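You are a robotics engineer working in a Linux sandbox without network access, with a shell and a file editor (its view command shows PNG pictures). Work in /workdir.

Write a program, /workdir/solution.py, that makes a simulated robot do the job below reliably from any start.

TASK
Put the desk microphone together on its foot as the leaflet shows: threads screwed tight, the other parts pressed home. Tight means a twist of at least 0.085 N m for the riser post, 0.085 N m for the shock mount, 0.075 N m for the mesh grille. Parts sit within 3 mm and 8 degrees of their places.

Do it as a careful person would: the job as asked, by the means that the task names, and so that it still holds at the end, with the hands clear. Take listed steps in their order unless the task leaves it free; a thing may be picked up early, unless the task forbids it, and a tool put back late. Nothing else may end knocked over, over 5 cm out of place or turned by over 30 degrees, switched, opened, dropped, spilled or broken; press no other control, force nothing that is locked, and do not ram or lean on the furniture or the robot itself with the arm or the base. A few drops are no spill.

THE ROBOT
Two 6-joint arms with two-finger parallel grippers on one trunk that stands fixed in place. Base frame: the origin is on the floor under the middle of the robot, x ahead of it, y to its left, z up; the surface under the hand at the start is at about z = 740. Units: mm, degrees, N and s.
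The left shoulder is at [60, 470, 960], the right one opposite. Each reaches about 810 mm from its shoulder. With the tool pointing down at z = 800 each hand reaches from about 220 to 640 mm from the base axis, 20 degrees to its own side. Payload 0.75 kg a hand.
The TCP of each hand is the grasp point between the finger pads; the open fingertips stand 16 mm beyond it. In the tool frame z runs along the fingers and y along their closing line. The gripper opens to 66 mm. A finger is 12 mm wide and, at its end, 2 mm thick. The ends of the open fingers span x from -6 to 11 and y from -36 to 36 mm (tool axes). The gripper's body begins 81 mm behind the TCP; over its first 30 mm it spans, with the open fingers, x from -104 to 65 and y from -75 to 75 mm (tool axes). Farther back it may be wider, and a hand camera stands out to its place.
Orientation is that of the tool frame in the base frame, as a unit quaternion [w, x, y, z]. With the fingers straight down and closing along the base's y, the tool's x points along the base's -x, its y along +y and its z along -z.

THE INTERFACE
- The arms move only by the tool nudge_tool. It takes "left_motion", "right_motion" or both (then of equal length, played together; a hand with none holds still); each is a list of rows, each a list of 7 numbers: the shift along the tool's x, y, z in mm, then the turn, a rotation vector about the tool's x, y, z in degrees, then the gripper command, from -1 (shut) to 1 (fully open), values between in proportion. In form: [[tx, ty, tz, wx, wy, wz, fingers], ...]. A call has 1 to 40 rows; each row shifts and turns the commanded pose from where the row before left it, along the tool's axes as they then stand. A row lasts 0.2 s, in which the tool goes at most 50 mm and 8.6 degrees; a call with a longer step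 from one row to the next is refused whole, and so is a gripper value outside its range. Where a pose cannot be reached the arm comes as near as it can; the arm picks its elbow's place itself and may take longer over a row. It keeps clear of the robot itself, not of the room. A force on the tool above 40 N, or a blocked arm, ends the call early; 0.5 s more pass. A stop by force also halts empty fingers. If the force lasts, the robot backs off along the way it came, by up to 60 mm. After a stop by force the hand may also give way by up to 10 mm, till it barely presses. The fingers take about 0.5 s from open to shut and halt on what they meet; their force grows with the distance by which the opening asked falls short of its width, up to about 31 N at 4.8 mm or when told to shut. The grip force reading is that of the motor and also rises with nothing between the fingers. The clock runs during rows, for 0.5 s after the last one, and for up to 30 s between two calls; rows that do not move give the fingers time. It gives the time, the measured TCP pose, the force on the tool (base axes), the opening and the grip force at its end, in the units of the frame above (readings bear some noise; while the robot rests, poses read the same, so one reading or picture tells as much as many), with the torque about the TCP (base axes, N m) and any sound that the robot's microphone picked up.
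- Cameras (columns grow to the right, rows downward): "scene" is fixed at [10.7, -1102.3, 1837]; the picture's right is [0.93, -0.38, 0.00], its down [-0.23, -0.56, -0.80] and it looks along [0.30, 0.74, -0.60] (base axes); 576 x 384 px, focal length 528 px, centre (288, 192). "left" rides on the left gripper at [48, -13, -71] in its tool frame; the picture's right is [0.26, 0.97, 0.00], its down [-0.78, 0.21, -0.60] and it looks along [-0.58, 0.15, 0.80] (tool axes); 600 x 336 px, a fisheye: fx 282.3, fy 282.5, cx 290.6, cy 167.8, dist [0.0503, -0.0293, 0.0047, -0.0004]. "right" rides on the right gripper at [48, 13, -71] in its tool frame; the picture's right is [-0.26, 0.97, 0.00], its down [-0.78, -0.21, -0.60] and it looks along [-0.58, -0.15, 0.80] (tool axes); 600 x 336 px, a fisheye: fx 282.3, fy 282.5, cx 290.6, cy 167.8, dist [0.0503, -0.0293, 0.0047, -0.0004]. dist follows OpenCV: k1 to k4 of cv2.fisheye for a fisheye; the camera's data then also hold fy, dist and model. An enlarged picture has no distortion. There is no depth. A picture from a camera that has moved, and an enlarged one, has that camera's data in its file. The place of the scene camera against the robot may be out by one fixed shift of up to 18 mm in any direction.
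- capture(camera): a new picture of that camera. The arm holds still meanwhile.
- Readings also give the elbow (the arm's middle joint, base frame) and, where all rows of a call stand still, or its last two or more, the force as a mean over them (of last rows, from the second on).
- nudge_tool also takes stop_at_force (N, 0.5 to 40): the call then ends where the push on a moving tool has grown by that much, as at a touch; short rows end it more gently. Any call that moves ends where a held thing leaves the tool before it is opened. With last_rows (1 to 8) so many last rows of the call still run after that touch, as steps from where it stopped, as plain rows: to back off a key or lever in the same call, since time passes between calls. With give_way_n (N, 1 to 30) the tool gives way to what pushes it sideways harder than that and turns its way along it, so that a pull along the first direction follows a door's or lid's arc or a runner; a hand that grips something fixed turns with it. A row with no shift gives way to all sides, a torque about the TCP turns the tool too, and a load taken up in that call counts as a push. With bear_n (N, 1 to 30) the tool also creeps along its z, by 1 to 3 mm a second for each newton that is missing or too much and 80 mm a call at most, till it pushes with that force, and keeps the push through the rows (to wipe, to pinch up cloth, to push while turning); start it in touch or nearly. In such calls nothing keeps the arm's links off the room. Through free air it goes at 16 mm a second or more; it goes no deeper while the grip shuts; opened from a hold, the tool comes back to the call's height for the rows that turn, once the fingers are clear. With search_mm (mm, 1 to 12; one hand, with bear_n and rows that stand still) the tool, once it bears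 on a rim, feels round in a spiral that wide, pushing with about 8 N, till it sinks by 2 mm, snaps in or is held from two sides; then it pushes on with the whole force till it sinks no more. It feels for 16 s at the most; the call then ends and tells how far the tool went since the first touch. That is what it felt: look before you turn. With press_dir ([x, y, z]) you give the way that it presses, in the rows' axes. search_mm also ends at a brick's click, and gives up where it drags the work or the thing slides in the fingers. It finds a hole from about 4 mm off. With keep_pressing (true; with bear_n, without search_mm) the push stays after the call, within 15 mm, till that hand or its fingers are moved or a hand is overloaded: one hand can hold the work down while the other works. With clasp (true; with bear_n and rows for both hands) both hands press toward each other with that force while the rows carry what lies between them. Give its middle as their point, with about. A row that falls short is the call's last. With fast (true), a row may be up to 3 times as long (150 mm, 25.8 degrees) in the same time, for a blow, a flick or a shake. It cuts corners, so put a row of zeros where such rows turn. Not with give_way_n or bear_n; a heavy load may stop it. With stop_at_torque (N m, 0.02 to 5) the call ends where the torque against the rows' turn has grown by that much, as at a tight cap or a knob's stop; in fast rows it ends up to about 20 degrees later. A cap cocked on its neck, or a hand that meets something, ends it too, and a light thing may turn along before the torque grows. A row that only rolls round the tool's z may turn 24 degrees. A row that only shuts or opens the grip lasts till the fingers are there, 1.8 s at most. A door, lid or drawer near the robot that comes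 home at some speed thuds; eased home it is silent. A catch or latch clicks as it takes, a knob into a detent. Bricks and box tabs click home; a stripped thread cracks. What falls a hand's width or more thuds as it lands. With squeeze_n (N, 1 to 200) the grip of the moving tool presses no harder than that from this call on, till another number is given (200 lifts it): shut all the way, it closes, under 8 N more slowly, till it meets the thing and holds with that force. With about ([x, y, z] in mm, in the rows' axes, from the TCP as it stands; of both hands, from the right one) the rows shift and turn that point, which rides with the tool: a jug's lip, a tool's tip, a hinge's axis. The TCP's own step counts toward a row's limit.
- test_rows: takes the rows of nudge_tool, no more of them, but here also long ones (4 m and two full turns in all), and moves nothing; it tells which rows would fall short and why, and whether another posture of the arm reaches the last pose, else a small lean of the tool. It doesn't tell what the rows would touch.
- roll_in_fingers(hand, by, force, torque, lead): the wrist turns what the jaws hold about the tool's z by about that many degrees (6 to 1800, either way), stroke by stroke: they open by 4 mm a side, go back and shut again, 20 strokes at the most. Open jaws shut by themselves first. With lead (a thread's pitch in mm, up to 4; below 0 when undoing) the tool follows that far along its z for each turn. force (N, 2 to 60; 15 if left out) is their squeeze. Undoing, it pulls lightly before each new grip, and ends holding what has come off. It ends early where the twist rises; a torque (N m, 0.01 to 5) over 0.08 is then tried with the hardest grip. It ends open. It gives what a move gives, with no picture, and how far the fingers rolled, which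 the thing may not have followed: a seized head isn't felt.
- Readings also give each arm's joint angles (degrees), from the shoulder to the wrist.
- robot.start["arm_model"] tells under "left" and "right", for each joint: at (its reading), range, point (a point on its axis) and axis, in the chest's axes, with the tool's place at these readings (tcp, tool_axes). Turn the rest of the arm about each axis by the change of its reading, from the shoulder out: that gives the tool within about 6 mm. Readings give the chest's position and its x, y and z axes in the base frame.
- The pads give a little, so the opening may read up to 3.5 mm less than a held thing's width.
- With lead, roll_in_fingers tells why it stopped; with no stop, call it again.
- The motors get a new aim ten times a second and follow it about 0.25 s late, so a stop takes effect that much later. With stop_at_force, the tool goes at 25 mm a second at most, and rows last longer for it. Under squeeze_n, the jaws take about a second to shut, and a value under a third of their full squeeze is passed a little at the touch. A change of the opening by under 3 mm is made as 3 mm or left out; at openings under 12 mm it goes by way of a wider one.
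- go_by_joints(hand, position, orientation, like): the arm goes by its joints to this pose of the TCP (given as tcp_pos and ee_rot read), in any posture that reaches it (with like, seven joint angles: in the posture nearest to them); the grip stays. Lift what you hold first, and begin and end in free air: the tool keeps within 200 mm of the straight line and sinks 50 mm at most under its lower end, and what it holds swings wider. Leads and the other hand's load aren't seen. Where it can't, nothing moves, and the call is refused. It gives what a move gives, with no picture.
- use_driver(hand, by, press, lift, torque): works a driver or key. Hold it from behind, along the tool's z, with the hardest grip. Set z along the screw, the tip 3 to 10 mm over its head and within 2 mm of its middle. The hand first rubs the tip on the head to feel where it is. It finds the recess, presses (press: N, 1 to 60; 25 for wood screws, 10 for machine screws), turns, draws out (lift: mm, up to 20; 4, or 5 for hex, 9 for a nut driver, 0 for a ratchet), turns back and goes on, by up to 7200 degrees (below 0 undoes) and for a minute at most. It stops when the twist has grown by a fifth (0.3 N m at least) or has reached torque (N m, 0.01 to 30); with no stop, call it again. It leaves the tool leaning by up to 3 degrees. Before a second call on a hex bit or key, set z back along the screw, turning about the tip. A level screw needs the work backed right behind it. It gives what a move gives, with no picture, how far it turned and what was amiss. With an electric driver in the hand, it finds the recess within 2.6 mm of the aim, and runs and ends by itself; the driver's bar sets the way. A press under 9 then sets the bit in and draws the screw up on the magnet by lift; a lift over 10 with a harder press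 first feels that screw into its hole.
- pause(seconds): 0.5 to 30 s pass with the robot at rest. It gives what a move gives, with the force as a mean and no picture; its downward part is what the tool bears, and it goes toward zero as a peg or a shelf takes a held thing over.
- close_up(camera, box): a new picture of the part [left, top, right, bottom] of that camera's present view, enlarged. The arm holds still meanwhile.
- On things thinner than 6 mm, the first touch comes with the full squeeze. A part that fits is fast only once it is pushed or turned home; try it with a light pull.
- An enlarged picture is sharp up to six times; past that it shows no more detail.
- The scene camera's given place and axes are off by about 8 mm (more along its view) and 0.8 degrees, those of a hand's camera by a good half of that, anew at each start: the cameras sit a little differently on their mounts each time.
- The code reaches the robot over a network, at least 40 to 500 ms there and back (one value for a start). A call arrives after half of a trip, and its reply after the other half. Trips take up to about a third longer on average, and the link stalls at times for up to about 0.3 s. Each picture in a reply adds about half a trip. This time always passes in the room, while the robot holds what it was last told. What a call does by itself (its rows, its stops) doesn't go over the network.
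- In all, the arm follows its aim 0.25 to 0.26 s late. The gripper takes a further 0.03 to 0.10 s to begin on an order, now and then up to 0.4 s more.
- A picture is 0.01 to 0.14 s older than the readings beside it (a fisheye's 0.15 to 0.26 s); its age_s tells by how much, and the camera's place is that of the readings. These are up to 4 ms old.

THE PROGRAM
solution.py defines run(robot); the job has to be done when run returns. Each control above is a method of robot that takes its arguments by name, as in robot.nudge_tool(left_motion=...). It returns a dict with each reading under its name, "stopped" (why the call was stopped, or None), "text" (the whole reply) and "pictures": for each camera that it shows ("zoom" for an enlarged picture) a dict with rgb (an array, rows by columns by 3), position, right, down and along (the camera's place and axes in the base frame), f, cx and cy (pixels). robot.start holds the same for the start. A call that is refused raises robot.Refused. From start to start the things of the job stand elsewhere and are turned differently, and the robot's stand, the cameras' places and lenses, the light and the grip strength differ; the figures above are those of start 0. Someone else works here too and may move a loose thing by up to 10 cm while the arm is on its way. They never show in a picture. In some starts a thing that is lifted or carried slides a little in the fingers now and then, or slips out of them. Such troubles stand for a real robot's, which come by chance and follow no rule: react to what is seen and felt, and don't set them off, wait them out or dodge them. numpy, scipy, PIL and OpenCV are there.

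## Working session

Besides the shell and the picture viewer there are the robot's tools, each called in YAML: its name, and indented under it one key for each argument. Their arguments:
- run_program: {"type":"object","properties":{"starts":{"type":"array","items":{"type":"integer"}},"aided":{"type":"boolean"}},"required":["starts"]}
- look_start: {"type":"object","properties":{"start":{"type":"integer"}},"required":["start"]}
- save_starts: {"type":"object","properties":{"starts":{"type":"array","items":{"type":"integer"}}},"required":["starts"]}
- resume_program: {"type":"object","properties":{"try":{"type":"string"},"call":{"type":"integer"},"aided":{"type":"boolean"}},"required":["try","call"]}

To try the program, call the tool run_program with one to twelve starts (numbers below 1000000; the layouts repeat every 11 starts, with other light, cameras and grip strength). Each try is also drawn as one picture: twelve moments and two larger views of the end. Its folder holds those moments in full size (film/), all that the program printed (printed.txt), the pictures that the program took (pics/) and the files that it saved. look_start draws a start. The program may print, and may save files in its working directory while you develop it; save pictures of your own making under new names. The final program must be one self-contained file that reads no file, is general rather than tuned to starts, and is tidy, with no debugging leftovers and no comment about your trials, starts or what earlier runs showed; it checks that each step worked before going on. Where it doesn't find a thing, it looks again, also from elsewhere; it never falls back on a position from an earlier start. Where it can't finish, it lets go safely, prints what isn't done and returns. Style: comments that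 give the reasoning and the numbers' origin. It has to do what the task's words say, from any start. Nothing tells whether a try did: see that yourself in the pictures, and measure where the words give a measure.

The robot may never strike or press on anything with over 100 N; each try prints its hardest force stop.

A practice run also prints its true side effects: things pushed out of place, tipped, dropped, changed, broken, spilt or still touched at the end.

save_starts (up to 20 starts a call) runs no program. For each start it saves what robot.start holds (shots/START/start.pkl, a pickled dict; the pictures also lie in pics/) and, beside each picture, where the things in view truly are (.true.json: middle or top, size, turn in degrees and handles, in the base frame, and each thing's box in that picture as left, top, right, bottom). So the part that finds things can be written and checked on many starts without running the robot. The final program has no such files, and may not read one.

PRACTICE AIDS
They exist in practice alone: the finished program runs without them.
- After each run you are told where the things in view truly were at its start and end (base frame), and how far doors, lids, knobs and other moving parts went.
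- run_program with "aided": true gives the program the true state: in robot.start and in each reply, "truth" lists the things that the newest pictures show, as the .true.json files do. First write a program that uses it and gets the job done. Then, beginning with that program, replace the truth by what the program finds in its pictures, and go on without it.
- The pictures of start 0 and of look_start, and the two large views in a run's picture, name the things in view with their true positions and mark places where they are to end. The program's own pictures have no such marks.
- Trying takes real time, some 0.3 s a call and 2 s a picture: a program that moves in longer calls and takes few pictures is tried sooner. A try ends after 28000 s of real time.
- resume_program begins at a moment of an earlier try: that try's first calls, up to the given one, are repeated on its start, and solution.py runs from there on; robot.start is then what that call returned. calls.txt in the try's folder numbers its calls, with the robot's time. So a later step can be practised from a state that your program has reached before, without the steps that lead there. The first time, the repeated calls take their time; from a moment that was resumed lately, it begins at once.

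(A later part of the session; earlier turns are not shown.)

```bash
cd /workdir && ls && wc -l src/* dev/*.py && cat build.sh && cat src/a_head.py src/b_arm.py
```

```text
__pycache__
build.sh
cal
dev
m.png
m_scene.png
mont.py
pics
runs
shots
showtruth.py
solution.py
src
start0
    90 src/a_head.py
   287 src/b_arm.py
   269 src/c_board.py
   155 src/d_shapes.py
    64 src/e_fit.py
    72 src/f_parts.py
   193 src/g_search.py
   263 src/h_plan.py
   159 src/i_eyes.py
   337 src/j_job.py
    11 dev/cached.py
    31 dev/dbg.py
    25 dev/e1.py
    28 dev/e2.py
    31 dev/e3.py
    50 dev/e4.py
    57 dev/e5.py
    18 dev/e6.py
    64 dev/e7.py
    58 dev/e8.py
     4 dev/ed.py
    38 dev/fake.py
     3 dev/full.py
    79 dev/grid0.py
    28 dev/gt.py
    32 dev/kin0.py
    24 dev/lab.py
    37 dev/lib0.py
    29 dev/log.py
    35 dev/m1.py
    38 dev/m2.py
     9 dev/m3.py
     9 dev/m4.py
    16 dev/mkset.py
    13 dev/t3.py
     7 dev/t4.py
    23 dev/t5.py
    13 dev/t6.py
    14 dev/t7.py
    25 dev/t8.py
    15 dev/ts.py
    20 dev/ts2.py
    15 dev/ts3.py
     7 dev/ts4.py
    13 dev/ts5.py
    66 dev/util.py
    16 dev/x.py
    28 dev/x13.py
  2918 total
#!/bin/bash
# build.sh dev-files...
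cd /workdir; for f in src/*.py "$@"; do cat $f; echo; echo; done > solution.py; python3 -m py_compile solution.py
"""Puts the desk microphone together on its foot.

Units are mm, degrees, N and s. Poses are (position, rotation matrix) in the base frame.
"""
import collections
import copy
import functools
import itertools

import cv2
import numpy as np
from scipy import ndimage
from scipy.optimize import least_squares
from scipy.spatial.transform import Rotation

X, Y, UP = np.eye(3)
TOOL_DOWN = np.diag([-1.0, 1.0, -1.0])
TABLE_Z = 740.0                    # given; the calibration ties the hands to it through the board


class Trouble(Exception):
    """A step did not work out; it may be tried again after a new look."""


def norm(v):
    return np.linalg.norm(v, axis=-1)


def unit(v):
    v = np.asarray(v, float)
    return v / np.maximum(norm(v), 1e-9)[..., None]


def turn(vector):
    """Rotation matrix of a rotation vector in degrees."""
    x, y, z = np.radians(vector)
    a = np.sqrt(x * x + y * y + z * z) + 1e-12
    K = np.array([[0, -z, y], [z, 0, -x], [-y, x, 0]]) / a
    return np.eye(3) + np.sin(a) * K + (1 - np.cos(a)) * K @ K


def turn_of(R):
    return np.degrees(Rotation.from_matrix(R).as_rotvec())


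def about_y(degrees):
    c, s = np.cos(np.radians(degrees)), np.sin(np.radians(degrees))
    return np.array([[c, 0, s], [0, 1, 0], [-s, 0, c]])


def about_z(degrees):
    c, s = np.cos(np.radians(degrees)), np.sin(np.radians(degrees))
    return np.array([[c, -s, 0], [s, c, 0], [0, 0, 1]])


def angle_between(a, b):
    return np.degrees(np.arccos(np.clip(unit(a) @ unit(b), -1, 1)))


def bearing(v):
    return np.degrees(np.arctan2(v[1], v[0]))


def swing(a, b):
    """The shortest rotation that takes direction a to direction b."""
    axis = np.cross(a, b)
    if norm(axis) < 1e-9:
        axis = np.cross(a, X if abs(a[0]) < 0.9 else Y)
    return turn(unit(axis) * angle_between(a, b))


def frame(z, y):
    """Axes with this z and with y as near to the given one as may be."""
    z = unit(z)
    y = unit(y - z * (y @ z))
    return np.stack([np.cross(y, z), y, z], 1)


def compose(a, b):
    return a[0] + a[1] @ b[0], a[1] @ b[1]


def inverse(a):
    return -a[1].T @ a[0], a[1].T


def shifted(pose, by):
    return pose[0] + by, pose[1]


# ---------------------------------------------------------------------------------------------
# The arms
# ---------------------------------------------------------------------------------------------

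# Link lengths and joint ranges as robot.start["arm_model"] gives them, less its idle third joint.
UPPER_ARM = np.array([59.55, 0.0, 300.0])
FOREARM, HAND = 300.0, 199.7
# The wrist is kept bent one way: then each pose has one posture, and no path makes the wrist flip.
JOINT_LOW = np.array([-175.0, -104, 2, -175, 4, -175])
JOINT_HIGH = np.array([175.0, 70, 178, 175, 120, 175])
STRAIGHT_ELBOW = 11.2              # the elbow's reading with the arm at full stretch

# How the soft joints behave, measured on this kind of arm: a joint moves only once its aim is
# FRICTION degrees ahead, and it yields by GIVE degrees for each N m that weight or a push puts on it.
FRICTION = np.array([0.17, 1.12, 0.22, 0.12, 0.2, 0.25])
GIVE = np.array([0.15, 0.16, 0.09, 0.9, 0.7, 0.9])
LINK_WEIGHTS = np.array([9.3, 3.8, 4.8, 8.3])      # N: upper arm, forearm, wrist, gripper

OPEN = 66.0                        # widest opening of the fingers

# A finger, measured with the other hand's camera: at each z of the tool, its span in x, and how
# far its inner and outer faces lie outside the pad.
FINGER = np.array([(16, -3, 9, 0, 2), (0, -7, 13, 0, 9), (-20, -14, 17, 0, 17), (-40, -21, 24, 0, 24),
                   (-58, -27, 35, 6, 28), (-80, -22, 24, 8, 28)], float)


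def fingers(opening, grown=0.0):
    """Points on the edges of the two fingers in the tool frame, closer together toward the tips."""
    z = np.array([16, 12, 8, 4, 0, -5, -10, -16, -23, -31, -40, -49, -58, -69, -80.0])
    low, high, inner, outer = (np.interp(-z, -FINGER[:, 0], column) for column in FINGER[:, 1:].T)
    one = np.array([np.stack([x, opening / 2 + y, z + grown * (z == 16)], 1)
                    for x in (low - grown, (low + high) / 2, high + grown) for y in (inner - grown, outer + grown)])
    return one, one * [1, -1, 1]


class Arm:
    """One arm, moved in true coordinates: its readings are corrected by calibrated offsets,
    and its aims lead the wanted path by the joints' sag and friction."""

    def __init__(self, robot, side):
        self.robot, self.side = robot, side
        self.sign = 1 if side == "right" else -1
        model = robot.start["arm_model"][side]
        self.shoulder = np.add(model["point"][1], np.round(robot.start["chest position"]))
        self.offset = np.zeros(6)          # true joint angles less their readings
        self.shift = np.zeros(3)           # true shoulder less the given one
        picture = robot.start["pictures"][side]
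        self.given_mount = compose(inverse(self.forward(np.delete(model["at"], 2), given=True)),
                                   camera_pose(picture))
        self.mount = self.given_mount      # the camera in the tool frame
        self.lean = np.zeros(6)            # which way each joint last strained against its friction
        self.trim = np.zeros(6)            # what the model of sag and friction leaves unexplained
        self.held = None                   # name of the part in the fingers, and its pose in the tool frame
        self.opening = OPEN
        self.aim = None                    # the commanded pose, once it is known
        self.take(robot.start)

    def chain(self, q, given=False):
        """Tool pose, and a point on and the direction of each joint's axis."""
        s = self.sign
        shoulder = self.shoulder if given else self.shoulder + self.shift
        waist = about_z(s * q[0])
        upper = waist @ about_y(q[1])
        elbow = shoulder + upper @ UPPER_ARM
        fore = upper @ about_y(q[2])
        wrist = elbow + FOREARM * fore[:, 2]
        rolled = fore @ about_z(s * q[3])
        R = rolled @ about_y(q[4]) @ about_z(s * q[5])
        points = np.array([shoulder, shoulder, elbow, wrist, wrist, wrist])
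        axes = np.array([s * UP, waist[:, 1], waist[:, 1], s * fore[:, 2], rolled[:, 1], s * R[:, 2]])
        return (wrist + HAND * R[:, 2], R), points, axes

    def forward(self, q, given=False):
        return self.chain(q, given)[0]

    def jacobian(self, q, point=(0, 0, 0)):
        """Shift of a point of the tool (mm) and turn of the tool (degrees) per degree of each joint."""
        (p, R), points, axes = self.chain(q)
        return np.vstack([np.radians(np.cross(axes, p + R @ point - points)).T, axes.T])

    def posture(self, pose, spare=4.0):
        """The true joint angles, elbow up, that reach a pose clear of the joints' ends, or None."""
        p, R = pose
        wrist = p - HAND * R[:, 2] - self.shoulder - self.shift
        a, d = norm(UPPER_ARM), norm(wrist)
        if not 150 < d < a + FOREARM - 2.5:      # the last 2.5 mm of stretch take 10 degrees of elbow
            return None
        heading = bearing(wrist)
        slope = np.degrees(np.arctan2(norm(wrist[:2]), wrist[2]))
        upper = slope - np.degrees(np.arccos((a * a + d * d - FOREARM ** 2) / (2 * a * d)))
        fore = slope + np.degrees(np.arccos((FOREARM ** 2 + d * d - a * a) / (2 * FOREARM * d)))
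        M = (about_z(heading) @ about_y(fore)).T @ R
        q = np.array([self.sign * heading, upper - STRAIGHT_ELBOW, fore - upper + STRAIGHT_ELBOW,
                      self.sign * bearing(M[:, 2]), np.degrees(np.arccos(np.clip(M[2, 2], -1, 1))),
                      self.sign * bearing([-M[2, 0], M[2, 1]])])
        spare = spare * np.array([1, 0.15, 1, 1, 0.6, 1])      # the far parts need all of the shoulder's range
        return q if np.all((q - self.offset > JOINT_LOW + spare) & (q - self.offset < JOINT_HIGH - spare)) else None

    def read_joints(self, q, pose):
        """Joint readings are rounded to 0.1 degrees; the pose read with them sharpens them."""
        p, R = self.forward(q, given=True)
        weight = np.r_[[1 / 0.06] * 3, [1 / 0.05] * 3]
        A = np.vstack([self.jacobian(q) * weight[:, None], np.eye(6) / 0.05])
        b = np.r_[np.r_[pose[0] - p, turn_of(pose[1] @ R.T)] * weight, np.zeros(6)]
        return q + np.linalg.lstsq(A, b, rcond=None)[0]

    def take(self, reply):
        """Keeps the readings of a reply."""
        get = lambda name: reply[f"{self.side}_{name}"]
        w, x, y, z = get("ee_rot")
        pose = np.array(get("tcp_pos")), Rotation.from_quat([x, y, z, w]).as_matrix()
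        self.reading = self.read_joints(np.delete(get("joint angles"), 2), pose)
        self.force = np.array(reply.get(f"{self.side}_mean force", get("force")))
        self.torque = pose[1][:, 2] @ get("ft_torque")      # about the tool's z
        self.width = get("gripper_width")
        return reply

    @property
    def q(self):
        return self.reading + self.offset

    @property
    def pose(self):
        return self.forward(self.q)

    def aim_for(self, q, push=(0, 0, 0)):
        """The commanded pose that brings the joints to q, or holds them there pushing with a force."""
        (p, R), points, axes = self.chain(q)
        shoulder, elbow, wrist = points[1:4]
        places = np.array([0.3 * shoulder + 0.7 * elbow, 0.65 * elbow + 0.35 * wrist,
                           0.13 * elbow + 0.87 * wrist, wrist + R @ [-12, 0, 73], p])
        forces = np.vstack([LINK_WEIGHTS[:, None] * UP, push])
        torque = [axes[j] @ np.cross(places[first:] - points[j], forces[first:]).sum(0) / 1000
                  for j, first in enumerate((0, 0, 1, 2, 3, 3))]
        aim = q - self.offset + GIVE * torque + FRICTION * self.lean + self.trim
        aim[2] = max(aim[2], STRAIGHT_ELBOW + 4)
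        return self.forward(aim, given=True)

    def send(self, aims, **options):
        """Plays commanded poses, one a row, and more rows where a step would be too long."""
        rows = []
        fingers = 2 * self.opening / OPEN - 1
        for p, R in aims:
            spin = turn_of(self.aim[1].T @ R)
            n = int(max(norm(p - self.aim[0]) / 48, norm(spin) / 8.4)) + 1
            for k in range(n):
                axes = self.aim[1] @ turn(spin * k / n)
                rows.append([float(v) for v in (*axes.T @ (p - self.aim[0]) / n, *spin / n, fingers)])
            self.aim = p, R
        for first in range(0, len(rows), 40):
            reply = self.take(self.robot.nudge_tool(**{f"{self.side}_motion": rows[first:first + 40]}, **options))
            if reply["stopped"] or "out of reach" in reply["text"]:
                self.lose_aim()
                raise Trouble(f"the {self.side} arm was stopped: {reply['stopped'] or 'out of reach'}")
        return reply

    def lose_aim(self):
        """After a stop or a built-in motion the robot aims to hold the arm where it stands."""
        self.lean, self.trim = np.zeros(6), np.zeros(6)
        self.aim = self.aim_for(self.q)

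    def follow(self, path, free=True, rest=1, push=(0, 0, 0)):
        """Follows true joint angles, one set a row. In free air what is missed at the end trims
        later aims; in touch with something it must not, or the push would build up."""
        aims, last = [], self.q
        for i, q in enumerate(path):
            lean = np.where(np.abs(q - last) > 0.035, np.sign(q - last), self.lean)
            if i == 0 and np.any(lean != self.lean):
                self.lean = lean                  # a row of its own takes up the friction
                aims.append(self.aim_for(last, push))
            self.lean = lean
            self.trim *= np.exp(-np.abs(q - last) / 20)      # a trim holds only nearby
            aims.append(self.aim_for(q, push))
            last = q
        reply = self.send(aims + aims[-1:] * rest)
        if free:
            self.trim = np.clip(self.trim + 0.6 * (last - self.q), -1.5, 1.5)      # the rest is chance
        return reply

    def along(self, poses, q):
        """Joint angles that lead on from q through some poses, as far as they can be followed."""
        path = [q]
        for pose in poses:
            q = self.posture(pose)
            if q is None or np.abs(q - path[-1]).max() > 20:
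                break
            path.append(q)
        return path[1:]

    def line(self, goal, step=20.0, start=None):
        """Joint angles along a straight line to a pose, or None where it can't be followed."""
        q = self.q if start is None else start
        p, R = self.forward(q)
        spin = turn_of(R.T @ goal[1])
        n = int(max(norm(goal[0] - p) / step, norm(spin) / 6)) + 1
        path = self.along([(p + k * (goal[0] - p), R @ turn(k * spin)) for k in np.arange(1, n + 1) / n], q)
        return path if len(path) == n else None

    def move(self, goal, step=20.0, **options):
        path = self.line(goal, step)
        if path is None:
            raise Trouble(f"the {self.side} arm can't go straight to {goal[0].round()}")
        return self.follow(path, **options)

    def settle(self, goal, point=(0, 0, 0), within=1.0, tries=8):
        """Brings a point of the tool to where it would be at the goal, level more exactly than in
        height. Elbow and wrist move in jerks of 1 to 3 mm, so it takes some tries to land near."""
        wanted = self.posture(goal)
        for _ in range(tries):
            p, R = self.pose
            miss = goal[0] + goal[1] @ point - p - R @ point
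            if wanted is None or norm(miss[:2]) < within and abs(miss[2]) < 2 * within and norm(turn_of(goal[1] @ R.T)) < 1.5:
                break
            step = wanted - self.q
            step[np.abs(step) < [0, 0.15, 0, 0.5, 0.5, 0.7]] = 0      # near enough, if the others make up for it
            J = self.jacobian(self.q, point)[:2]
            step[[0, 2]] += np.linalg.solve(J[:, [0, 2]].T @ J[:, [0, 2]] + np.eye(2), J[:, [0, 2]].T @ (miss[:2] - J @ step))
            self.follow([self.q + step])
        p, R = self.pose
        return goal[0] + goal[1] @ point - p - R @ point

    def jump(self, q):
        """Goes by the joints through free air, which also fixes the commanded pose anew."""
        self.lean, self.trim = np.sign(np.round(q - self.q)), np.zeros(6)
        p, R = self.aim_for(q)
        x, y, z, w = Rotation.from_matrix(R).as_quat()
        try:
            reply = self.robot.go_by_joints(hand=self.side, position=p.tolist(),
                                            orientation=[float(v) for v in (w, x, y, z)],
                                            like=np.insert(q - self.offset, 2, 0).tolist())
        except self.robot.Refused as refusal:
            raise Trouble(f"the {self.side} arm can't change its posture: {refusal}")
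        self.aim = p, R
        if self.take(reply)["stopped"]:
            self.lose_aim()
            raise Trouble(f"the {self.side} arm was stopped: {reply['stopped']}")

    def relax(self):
        """Takes the strain out of the arm, so that it doesn't spring when the fingers let go."""
        try:
            self.jump(self.q)
        except Trouble:
            self.send([self.aim_for(self.q)])

    def twist(self, point, degrees, push=0.0, lead=0.0, **options):
        """Turns the tool about the line along its z through a point of it, sinking by a thread's lead.
        The last joint turns it; the first, fourth and fifth keep that line where it is."""
        start, (p, R) = self.q, self.pose
        fixed = p + R @ point
        self.lean, self.trim = np.zeros(6), np.zeros(6)
        aims = []
        for done in np.linspace(0, degrees, int(abs(degrees) / 8.3) + 2):
            q = start + self.sign * done * np.eye(6)[5]
            p, R = self.forward(q)
            J = self.jacobian(q, point)[:, [0, 3, 4]]
            A = np.vstack([J[:2], J[3:5], 0.3 * np.eye(3)])
            q[[0, 3, 4]] += np.linalg.lstsq(A, np.r_[(fixed - p - R @ point)[:2], np.zeros(5)], rcond=None)[0]
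            aims.append(shifted(self.aim_for(q, -push * UP), -lead * done / 360 * UP))
        if norm(aims[0][0] - self.aim[0]) > 1:      # a call of its own, or taking up the push reads as a torque
            self.send(aims[:1])
        self.send(aims[1:], **options)

    def wait(self, rows=2):
        return self.send([self.aim] * rows)

    def grip(self, opening, **options):
        self.opening = float(np.clip(opening, 0, OPEN))
        self.send([self.aim] * 3, **options)
        return self.width

    def look(self, at=None, radius=60.0):
        """An enlarged picture, of what lies within a radius of a point or else of the view's middle."""
        box = [132, 0, 468, 336]
        if at is not None:
            lens = self.robot.start["pictures"][self.side]
            p, R = compose(self.pose, self.mount)
            ray = R.T @ (at - p)
            off_axis = np.radians(angle_between(ray, UP))      # near enough the fisheye's image height
            middle = [lens["cx"], lens["cy"]] + lens["f"] * off_axis * unit(ray[:2])
            half = np.clip(lens["f"] * np.arctan(radius / norm(ray)), 45, 168)
            u, v = np.clip(middle, half, [600 - half, 336 - half])
            box = [int(u - half), int(v - half), int(u + half), int(v + half)]
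        picture = self.robot.close_up(camera=self.side, box=box)["pictures"]["zoom"]
        self.reading = self.read_joints(self.reading, compose(camera_pose(picture), inverse(self.given_mount)))
        return View(picture, compose(self.pose, self.mount), self)
```

```bash
cd /workdir && cat src/c_board.py src/d_shapes.py
```

```text
# ---------------------------------------------------------------------------------------------
# Pictures, the board, and the calibration of the arms on its grid
# ---------------------------------------------------------------------------------------------

# The project board as measured in pictures: 250 x 500 mm, 8 mm thick, with a 20 mm grid drawn
# from its middle. Its own frame lies in the middle of its top, with y along the long side.
BOARD_HALF = np.array([125.0, 250.0])
BOARD_Z = TABLE_Z + 8
CELL = 20.0


def camera_pose(picture):
    u, _, v = np.linalg.svd(np.stack([picture["right"], picture["down"], picture["along"]], 1))
    return np.array(picture["position"], float), u @ v


class View:
    """A picture without distortion and the pose of its camera."""

    def __init__(self, picture, pose, arm=None):
        self.rgb, self.f, self.pose, self.arm = picture["rgb"], picture["f"], pose, arm
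        self.centre = np.array([picture["cx"], picture["cy"]]) - 0.5
        self.size = np.array(self.rgb.shape[1::-1])
        self.distance = (pose[0][2] - BOARD_Z) / max(-pose[1][2, 2], 0.6)      # to what it shows, roughly
        self.plain, self.blur = self.rgb, (None, None)      # for finding edges
        self.hidden = np.zeros(self.rgb.shape[:2], np.uint8)      # behind the hand's own fingers
        if arm:
            self.reading = arm.reading
            for finger in fingers(arm.width, grown=1.2):
                for piece in np.concatenate([finger[:, :-1], finger[:, 1:]]).swapaxes(0, 1):      # slice by slice
                    self.fill(self.hidden, piece, arm.mount)

    @property
    def log(self):
        return np.log(self.rgb.astype(np.float32) + 8)      # in logs, light and shade only add

    def clues(self):
        return Clues(self)

    def project(self, points, pose=None):
        p, R = pose or self.pose
        local = (points - p) @ R
        return local[..., :2] / np.maximum(local[..., 2:], 1e-3) * self.f + self.centre

    def fill(self, mask, points, pose=None):
        """Marks the pixels of the convex thing that some points span."""
        p, R = pose or self.pose
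        points = points[(points - p) @ R[:, 2] > 8]      # in front of the lens
        if len(points):
            cv2.fillConvexPoly(mask, cv2.convexHull(np.clip(self.project(points, pose), -2e4, 2e4).astype(np.int32)), 1)

    def cover(self, lumps, pose):
        """The pixels that some lumps of a shape take up."""
        mask = np.zeros_like(self.hidden)
        for points in lumps:
            self.fill(mask, points @ pose[1].T + pose[0])
        return mask

    def rays(self, pixels):
        """Directions of pixels in the camera's axes."""
        return np.concatenate([(pixels - self.centre) / self.f, np.ones(pixels.shape[:-1] + (1,))], -1)

    def shows(self, pixels, border=2):
        return np.all((pixels >= border) & (pixels <= self.size - 1 - border), -1)

    def free(self, pixels):
        return self.shows(pixels, 4) & (self.sample(self.hidden, pixels) == 0)

    def blurred(self, step):
        """The picture in logs, fit to be read at steps of so many pixels."""
        level = int(np.round(np.log2(step)))
        if level != self.blur[0]:
            self.blur = level, cv2.GaussianBlur(np.log(self.plain.astype(np.float32) + 8), (0, 0), 0.7 * 2 ** level)
        return self.blur[1]

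    def merge_holes(self):
        """Merges a mesh's holes, 2 mm apart, into one dark area, or they would give edges everywhere."""
        size = int(1.3 * self.f / self.distance) * 2 + 1
        self.plain = cv2.morphologyEx(cv2.GaussianBlur(self.rgb, (3, 3), 0), cv2.MORPH_OPEN,
                                      cv2.getStructuringElement(cv2.MORPH_ELLIPSE, (size, size)))

    def sample(self, image, pixels):
        """Nearest values of an image; pixels outside take the border's."""
        u, v = np.moveaxis(np.clip(pixels + 0.5, 0, self.size - 1).astype(int), -1, 0)
        return image[v, u]


def outline_votes(view, camera, places):
    """For each place of the board's middle (camera in the board's axes), along how much of its
    outline the picture turns from the greyish board to the yellower wood."""
    smooth = cv2.GaussianBlur(view.log, (0, 0), 1.2)
    yellow = np.where(smooth.mean(-1) > np.log(55), smooth[..., 0] - smooth[..., 2], np.nan)
    points, outward = [], []
    for axis, side in itertools.product((0, 1), (-1, 1)):
        for along in np.arange(4 - BOARD_HALF[1 - axis], BOARD_HALF[1 - axis], 8):
            outward.append(side * np.eye(3)[axis])
            points.append(outward[-1] * BOARD_HALF[axis] + along * np.eye(3)[1 - axis])
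    inside, outside = (view.project(places[:, None] + points + by * np.array(outward), camera) for by in (-4, 4))
    step = view.sample(yellow, outside) - view.sample(yellow, inside)
    return ((step > 0.1) & (step < 0.7) & view.shows(inside) & view.shows(outside)).sum(1)


def find_board(view):
    """The board's pose in a picture of the scene camera, as good as that camera's: some 3 cm."""
    places = np.array([[x, y, BOARD_Z] for x in range(380, 760, 4) for y in range(-300, 300, 8)])
    best = 0, None
    for yaw in range(-12, 13, 3):
        R = about_z(yaw)
        votes = outline_votes(view, compose(inverse((np.zeros(3), R)), view.pose), places @ R)
        if votes.max() > best[0]:
            best = votes.max(), (places[votes.argmax()], R)
    return best[1] if best[0] >= 40 else None      # a fifth of the outline


def grid_points(view, camera):
    """Rays to points on the grid's faint lines, which coordinate each line fixes, and weights."""
    fine = 0.5
    x, y = np.meshgrid(*(np.arange(-half - 40, half + 40, fine) for half in BOARD_HALF), indexing="ij")
    plane = np.stack([x, y, 0 * x], -1)
    pixels = view.project(plane, camera).astype(np.float32)
    sharp = view.f * camera[0][2] / ((plane - camera[0]) ** 2).sum(-1) > 0.55      # pixels per mm
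    grey = view.log.mean(-1)
    soft = cv2.GaussianBlur(view.log, (0, 0), 1.5)
    clutter = ((ndimage.gaussian_gradient_magnitude(grey, 1.6) > 0.022) | (soft.mean(-1) < np.log(60))
               | (soft[..., 0] - soft[..., 2] < 0.05))          # edges, dark things, grey things
    clutter = ndimage.maximum_filter(clutter, 7)
    usable = ndimage.minimum_filter(view.shows(pixels) & sharp & ~view.sample(clutter, pixels), 7)
    flat = cv2.remap(grey, pixels, None, cv2.INTER_LINEAR)
    found = []
    for axis in (0, 1):
        # Lines are few grey levels above the grain, so they are smoothed along their length.
        ridge = -ndimage.gaussian_filter(flat, np.roll([1.3, 5], axis), order=np.roll([2, 0], axis))
        before, after = np.roll(ridge, 1, axis), np.roll(ridge, -1, axis)
        crest = usable & (ridge > 0.0012) & (ridge >= ndimage.maximum_filter1d(ridge, 21, axis))
        crest &= np.indices(crest.shape)[1 - axis] % 8 == 0
        exact = (before - after)[crest] / (2 * (before + after - 2 * ridge)[crest] - 1e-9) * fine
        rays = view.rays(view.project(plane[crest] + exact[:, None] * np.eye(3)[axis], camera))
        found.append((rays, np.full(len(rays), axis), np.minimum(ridge[crest] / 0.004, 1)))
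    return [np.concatenate(column) for column in zip(*found)]


def fit_grid(view, camera):
    """The camera's pose in the board's frame, up to whole cells, from a guess that may be 8 degrees
    out: the fit starts on a clear patch of grid and grows from it. None without enough grid."""
    rays, axis, weight = grid_points(view, camera)
    if len(rays) < 150:
        return None

    def on_board(change):
        p, directions = camera[0] + change[3:], rays @ (turn(change[:3]) @ camera[1]).T
        return (p - directions * (p[2] / directions[:, 2])[:, None])[:, :2]

    def across(change):
        return on_board(change)[np.arange(len(rays)), axis]

    spots = on_board(np.zeros(6))
    seeds = spots[::max(1, len(spots) // 150)]
    near = np.exp(-0.5 * (norm(seeds[:, None] - spots) / 22) ** 2)
    phase = weight * np.exp(2j * np.pi * across(np.zeros(6)) / CELL)
    waves = np.stack([near[:, axis == k] @ phase[axis == k] for k in (0, 1)], 1)
    promise = np.abs(waves).prod(1)
    prior = np.diag(1 / np.array([4, 4, 4, 30, 30, 10.0]) ** 2)
    best = 0, None
    for _ in range(3):
        seed = promise.argmax()
        promise *= norm(seeds - seeds[seed]) > 50
        first = np.r_[0, 0, 0, -np.angle(waves[seed]) * CELL / (2 * np.pi), 0]
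        change = first.copy()
        for radius, limit in np.repeat([(25, 4.5), (30, 3), (40, 3), (55, 2.3), (75, 2.3), (100, 2.3), (140, 1.8),
                                        (200, 1.5), (300, 1.5), (600, 1), (600, 0.75)], 2, 0):
            now = across(change)
            J = np.stack([(across(change + 0.01 * e) - now) / 0.01 for e in np.eye(6)], 1)
            miss = (now + CELL / 2) % CELL - CELL / 2
            w = weight * (norm(spots - seeds[seed]) < radius) * np.maximum(0, 1 - (miss / limit) ** 2) ** 2 / 0.09
            change -= np.linalg.solve(J.T @ (J * w[:, None]) + prior, J.T @ (w * miss) + prior @ (change - first))
        count = min(((np.abs(miss) < 0.4) & (axis == k)).sum() for k in (0, 1))
        if count > best[0]:
            best = count, (camera[0] + change[3:], turn(change[:3]) @ camera[1])
    return best[1] if best[0] >= 70 else None


def calibrate(arm, views, board):
    """Fits the arm's joint offsets and its camera's mount to pictures of the grid.
    Returns the board's pose as this arm finds it, and how many pictures agree with the fit."""
    seen = [(view, fit_grid(view, compose(inverse(board), view.pose))) for view in views]
    seen = [(view, camera) for view, camera in seen if camera is not None]
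    if len(seen) < 4:
        return board, 0
    # Offsets of joints 2 to 6 (the first one's goes into the board's pose), the mount's shift and
    # turn, the board's shift and turn; the spreads are those that the robot's description gives.
    spread = np.r_[[3.0] * 5, [4.0] * 3, [0.4] * 3, 50, 50, 1, 5]

    def apply(x):
        arm.offset = np.r_[0, x[:5]]
        arm.mount = arm.given_mount[0] + x[5:8], arm.given_mount[1] @ turn(x[8:11])
        return board[0] + x[11:14], board[1] @ about_z(x[14])

    def misses(x):
        to_board = inverse(apply(x))
        rows = []
        for view, camera in seen:
            p, R = compose(to_board, compose(arm.forward(view.reading + arm.offset), arm.mount))
            rows.append(np.r_[p - camera[0], turn_of(R @ camera[1].T)])
        return np.array(rows)

    def solve(x, sideways):
        cells = np.round(misses(x)[:, :2] / CELL) * CELL
        scale = np.array([sideways, sideways, 0.4, 0.06, 0.06, 0.06])
        scaled = lambda x: ((misses(x) - np.pad(cells, ((0, 0), (0, 4)))) / scale).ravel()
        # Large misses count less and less, so that one bad picture does not spoil the rest.
        return least_squares(lambda x: np.r_[np.arcsinh(scaled(x)), x / spread], x, x_scale=spread).x

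    # Tilt and height don't depend on which cell is which; they fix the offsets well enough to tell.
    x = solve(np.zeros(15), 1e4)
    phase = np.angle(np.exp(2j * np.pi * misses(x)[:, :2] / CELL).sum(0)) * CELL / (2 * np.pi)
    x[11:14] += apply(x)[1] @ np.r_[phase, 0]
    x = solve(solve(x, 2.0), 0.4)
    miss = misses(x)
    miss[:, :2] = (miss[:, :2] + CELL / 2) % CELL - CELL / 2
    agreeing = ((norm(miss[:, :3]) < 1.5) & (norm(miss[:, 3:]) < 0.3)).sum()
    # The board's outline tells the whole cells.
    board = apply(x)
    cells = CELL * np.array([[i, j, 0] for i in range(-5, 6) for j in range(-5, 6)])
    votes = 0
    for view in views:
        view.pose = compose(arm.forward(view.reading + arm.offset), arm.mount)
        votes = votes + outline_votes(view, compose(inverse(board), view.pose), cells)
    return shifted(board, board[1] @ cells[votes.argmax()]), agreeing


def join_arms(arms, boards):
    """Each arm found the board in a frame of its own. Returns the one pose of the board that puts
    both shoulders where they are given, and turns and shifts the arms to agree with it."""
    left, right = (board[1].T @ (arm.shoulder - board[0]) for arm, board in zip(arms, boards))
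    R = about_z(bearing(arms[0].shoulder - arms[1].shoulder) - bearing(left - right))
    p = (arms[0].shoulder + arms[1].shoulder - R @ (left + right)) / 2
    p[2] = BOARD_Z
    for arm, board, shoulder in zip(arms, boards, (left, right)):
        arm.offset[0] = arm.sign * bearing((R @ board[1].T)[:, 0])
        arm.shift = p + R @ shoulder - arm.shoulder
    return p, R


PARKED = np.array([-10.0, -20, 110, 0, 85, 0])      # beside the work, hand down, over the table

# Where the hand's camera looks for calibration, and how: the spot on the board (y toward the arm's
# own side), the tool's lean away from the shoulder and across that way, and its roll. Offsets show
# only in postures that differ; together the views also cover the arm's half of the board.
SURVEY = [(-70, 190, 0, 0, 0), (20, 200, 25, -20, 50), (-20, 130, 10, 25, 110), (40, 60, 35, 10, 40),
          (-60, 20, 15, -25, -10), (30, 90, 30, -10, -60), (-60, 130, -5, 15, -110), (-40, 60, 20, 20, -30)]


def survey_postures(arm, board):
    for x, y, outward, across, roll in SURVEY:
        spot = board[0] + board[1] @ [x, -arm.sign * y, 0]
        away = about_z(bearing(spot - arm.shoulder))
        for more in (0, 10, 20, 30):
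            R = away @ turn([arm.sign * across, -outward - more, 0]) @ about_z(arm.sign * roll) @ TOOL_DOWN
            sight = R @ arm.mount[1] @ unit([0, -0.25, 1])      # the free part of the picture
            # The TCP stays 150 mm over the board: well above the parts even with 35 mm of error.
            height = 150 + (R @ arm.mount[0])[2]
            p = spot + sight * height / sight[2] - R @ arm.mount[0]
            q = arm.posture((p, R))
            if q is not None and p[0] < board[0][0] + 60:
                yield q
                break


# ---------------------------------------------------------------------------------------------
# Shapes. Each tells how far points are from it, its surface, and its lines as an eye sees them.
# ---------------------------------------------------------------------------------------------

def spaced(a, b, step):
    """Points spread evenly between a and b, off the ends."""
    n = max(1, int(round(norm(np.subtract(b, a)) / step)))
    return a + np.subtract(b, a) * (np.arange(n)[:, None] + 0.5) / n


def around(r, h, angles):
    return np.stack(np.broadcast_arrays(r * np.cos(angles), r * np.sin(angles), h), -1)


def whole_turn(r, step):
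    return np.linspace(0, 2 * np.pi, max(6, int(2 * np.pi * r / step)), endpoint=False)


class Lathe:
    """A turned shape. Its profile runs from the bottom out and up to the top; a corner is
    (radius, height, whether it shows as a line, the material from there to the next)."""
    FINE, RIM = 0.25, 12.0           # mm: cell size and margin of the table of distances

    def __init__(self, *profile, place=(np.zeros(3), np.eye(3))):
        self.place = place
        self.corners = np.array([corner[:2] for corner in profile], float)
        self.sharp = [corner[2] for corner in profile]
        self.materials = [corner[3] for corner in profile]
        self.low = np.array([-self.corners[:, 0].max(), self.corners[:, 1].min()]) - self.RIM
        self.high = self.corners.max(0) + self.RIM
        solid = np.zeros(((self.high - self.low) / self.FINE + 1).astype(int)[::-1], np.uint8)
        section = np.vstack([self.corners, self.corners[::-1] * [-1, 1]])
        cv2.fillPoly(solid, [np.round((section - self.low) / self.FINE).astype(np.int32)], 1)
        self.table = self.FINE * (ndimage.distance_transform_edt(1 - solid) - ndimage.distance_transform_edt(solid))

    def sides(self):
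        for a, b, material in zip(self.corners, self.corners[1:], self.materials):
            yield a, b, unit([b[1] - a[1], a[0] - b[0]]), material

    def distance(self, points):
        x, y, h = np.moveaxis((points - self.place[0]) @ self.place[1], -1, 0)
        r = np.hypot(x, y)
        near_r, near_h = np.minimum(r, self.high[0]), np.clip(h, self.low[1], self.high[1])
        return (self.table[((near_h - self.low[1]) / self.FINE).astype(int), ((near_r - self.low[0]) / self.FINE).astype(int)]
                + np.hypot(r - near_r, h - near_h))

    def surface(self, step):
        for a, b, normal, material in self.sides():
            for r, h in spaced(a, b, step):
                angles = whole_turn(r, step)
                yield (around(r, h, angles) @ self.place[1].T + self.place[0],
                       around(*normal, angles) @ self.place[1].T, material)

    def outline(self, eye, step):
        eye = (eye - self.place[0]) @ self.place[1]
        found = []
        sides = list(self.sides())
        for before, after, sharp in zip(sides, sides[1:], self.sharp[1:]):
            # A blunt corner shows only where one of its sides faces the eye and the other does not.
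            r, h = after[0]
            angles = whole_turn(r, min(step, r / 2))
            points = around(r, h, angles)
            faces = [(around(*side[2], angles) * (eye - points)).sum(-1) > 0 for side in (before, after)]
            shows = (faces[0] | faces[1]) if sharp else (faces[0] != faces[1]) & (before[2] @ (after[1] - after[0]) < 0)
            found.append((points[shows], around(1, 0, angles[shows] + np.pi / 2)))
        for a, b, (outward, upward), _ in sides:
            # A side's limbs lie where the line of sight grazes it.
            cosine = (a[0] * outward + upward * (a[1] - eye[2])) / (outward * norm(eye[:2]) + 1e-9)
            if outward > 0.2 and abs(cosine) < 1:
                for angle in np.arctan2(eye[1], eye[0]) + np.arccos(cosine) * np.array([-1, 1]):
                    points = around(*spaced(a, b, step).T, angle)
                    found.append((points, np.tile(around(*unit(b - a), angle), (len(points), 1))))
        points, along = (np.vstack(column) @ self.place[1].T for column in zip(*found))
        return points + self.place[0], along


class Box:
    """A box between two corners. Blunt edges show only in its outline."""

    def __init__(self, low, high, material, sharp=True):
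        self.middle, self.half = np.add(low, high) / 2, np.subtract(high, low) / 2
        self.material, self.sharp = material, sharp

    def distance(self, points):
        beyond = np.abs(points - self.middle) - self.half
        return norm(np.maximum(beyond, 0)) + np.minimum(beyond.max(-1), 0)

    def surface(self, step):
        for axis, side in itertools.product(range(3), (-1, 1)):
            spans = [[side * half] if k == axis else spaced([-half], [half], step)[:, 0] for k, half in enumerate(self.half)]
            points = self.middle + np.array(list(itertools.product(*spans)))
            yield points, np.tile(side * np.eye(3)[axis], (len(points), 1)), self.material

    def outline(self, eye, step):
        found = [(np.zeros((0, 3)),) * 2]
        for axis, i, j in itertools.product(range(3), (-1, 1), (-1, 1)):
            faces = (np.roll([0, i, j], axis) * (eye - self.middle) > self.half).sum()
            if faces == 1 or faces == 2 and self.sharp:
                points = spaced(*(self.middle + self.half * np.roll([end, i, j], axis) for end in (-1, 1)), step / 2)
                found.append((points, np.tile(np.eye(3)[axis], (len(points), 1))))
        return tuple(np.vstack(column) for column in zip(*found))


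class Shape:
    """Pieces joined into one rigid thing. Its frame lies in the middle of its lower end, z up."""

    def __init__(self, *pieces, step=3.0):
        self.pieces, self.step = pieces, step
        patches = [patch for piece in pieces for patch in piece.surface(step)]
        self.points, self.normals = (np.vstack([patch[k] for patch in patches]) for k in (0, 1))
        self.materials = np.concatenate([[list(TONES).index(patch[2])] * len(patch[0]) for patch in patches])
        self.lumps = [np.vstack([patch[0] for patch in piece.surface(step)]) for piece in pieces]      # nearly convex
        self.hull = self.points[::len(self.points) // 200]      # enough points to tell what it touches
        self.middle = self.points.mean(0) * UP
        self.radius = norm(self.points - self.middle).max()
        self.height = self.points[:, 2].max()
        self.round = all(isinstance(piece, Lathe) for piece in pieces)
        self.known_aspects = {}

    def distance(self, points):
        return np.min([piece.distance(points) for piece in self.pieces], 0)

    def seen(self, points, eye):
        """Which points the shape itself does not hide."""
        march = np.geomspace(1.2, 2 * self.radius, 36)[:, None, None]
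        return self.distance(points + march * unit(eye - points)).min(0) > -0.5

    def outline(self, eye):
        points, along = (np.vstack(column) for column in zip(*(piece.outline(eye, self.step) for piece in self.pieces)))
        seen = self.seen(points, eye)
        return points[seen], along[seen]

    def aspect(self, down, side, count=36):
        """A few of the lines and faces that show from afar in a direction, about the shape's middle:
        points on the lines, points a bit farther along them, points on the faces, their materials."""
        if (down, side) not in self.known_aspects:
            eye = self.middle + about_z(side) @ about_y(down) @ (280 * UP)
            lines, along = self.outline(eye)
            facing = (unit(eye - self.points) * self.normals).sum(1)
            facing = np.where(facing > 0.3, facing * self.seen(self.points, eye), 0).cumsum()
            faces = np.searchsorted(facing, spaced([0], facing[-1:], facing[-1] / count)[:, 0])
            few = np.linspace(0, len(lines) - 1, count).astype(int)
            points = np.vstack([lines[few], lines[few] + along[few], self.points[faces]]) - self.middle
            self.known_aspects[down, side] = points, self.materials[faces]
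        return self.known_aspects[down, side]

    def aspects(self, axes, sights):
        """The aspects of many poses at once, in steps of 10 degrees. A round shape is first turned to face the eye."""
        x, y, z = np.einsum("nij,ni->jn", axes, sights)
        down, side = np.arccos(np.clip(z, -1, 1)), np.arctan2(y, x)
        if self.round:
            axes, side = axes @ Rotation.from_rotvec(side[:, None] * UP).as_matrix(), 0 * side
        cells, which = np.unique(np.degrees(down) // 10 * 12 + np.round(np.degrees(side) / 30) % 12, return_inverse=True)
        points, materials = zip(*(self.aspect(cell // 12 * 10 + 5, cell % 12 * 30) for cell in cells))
        return axes, np.array(points)[which], np.array(materials)[which]
```

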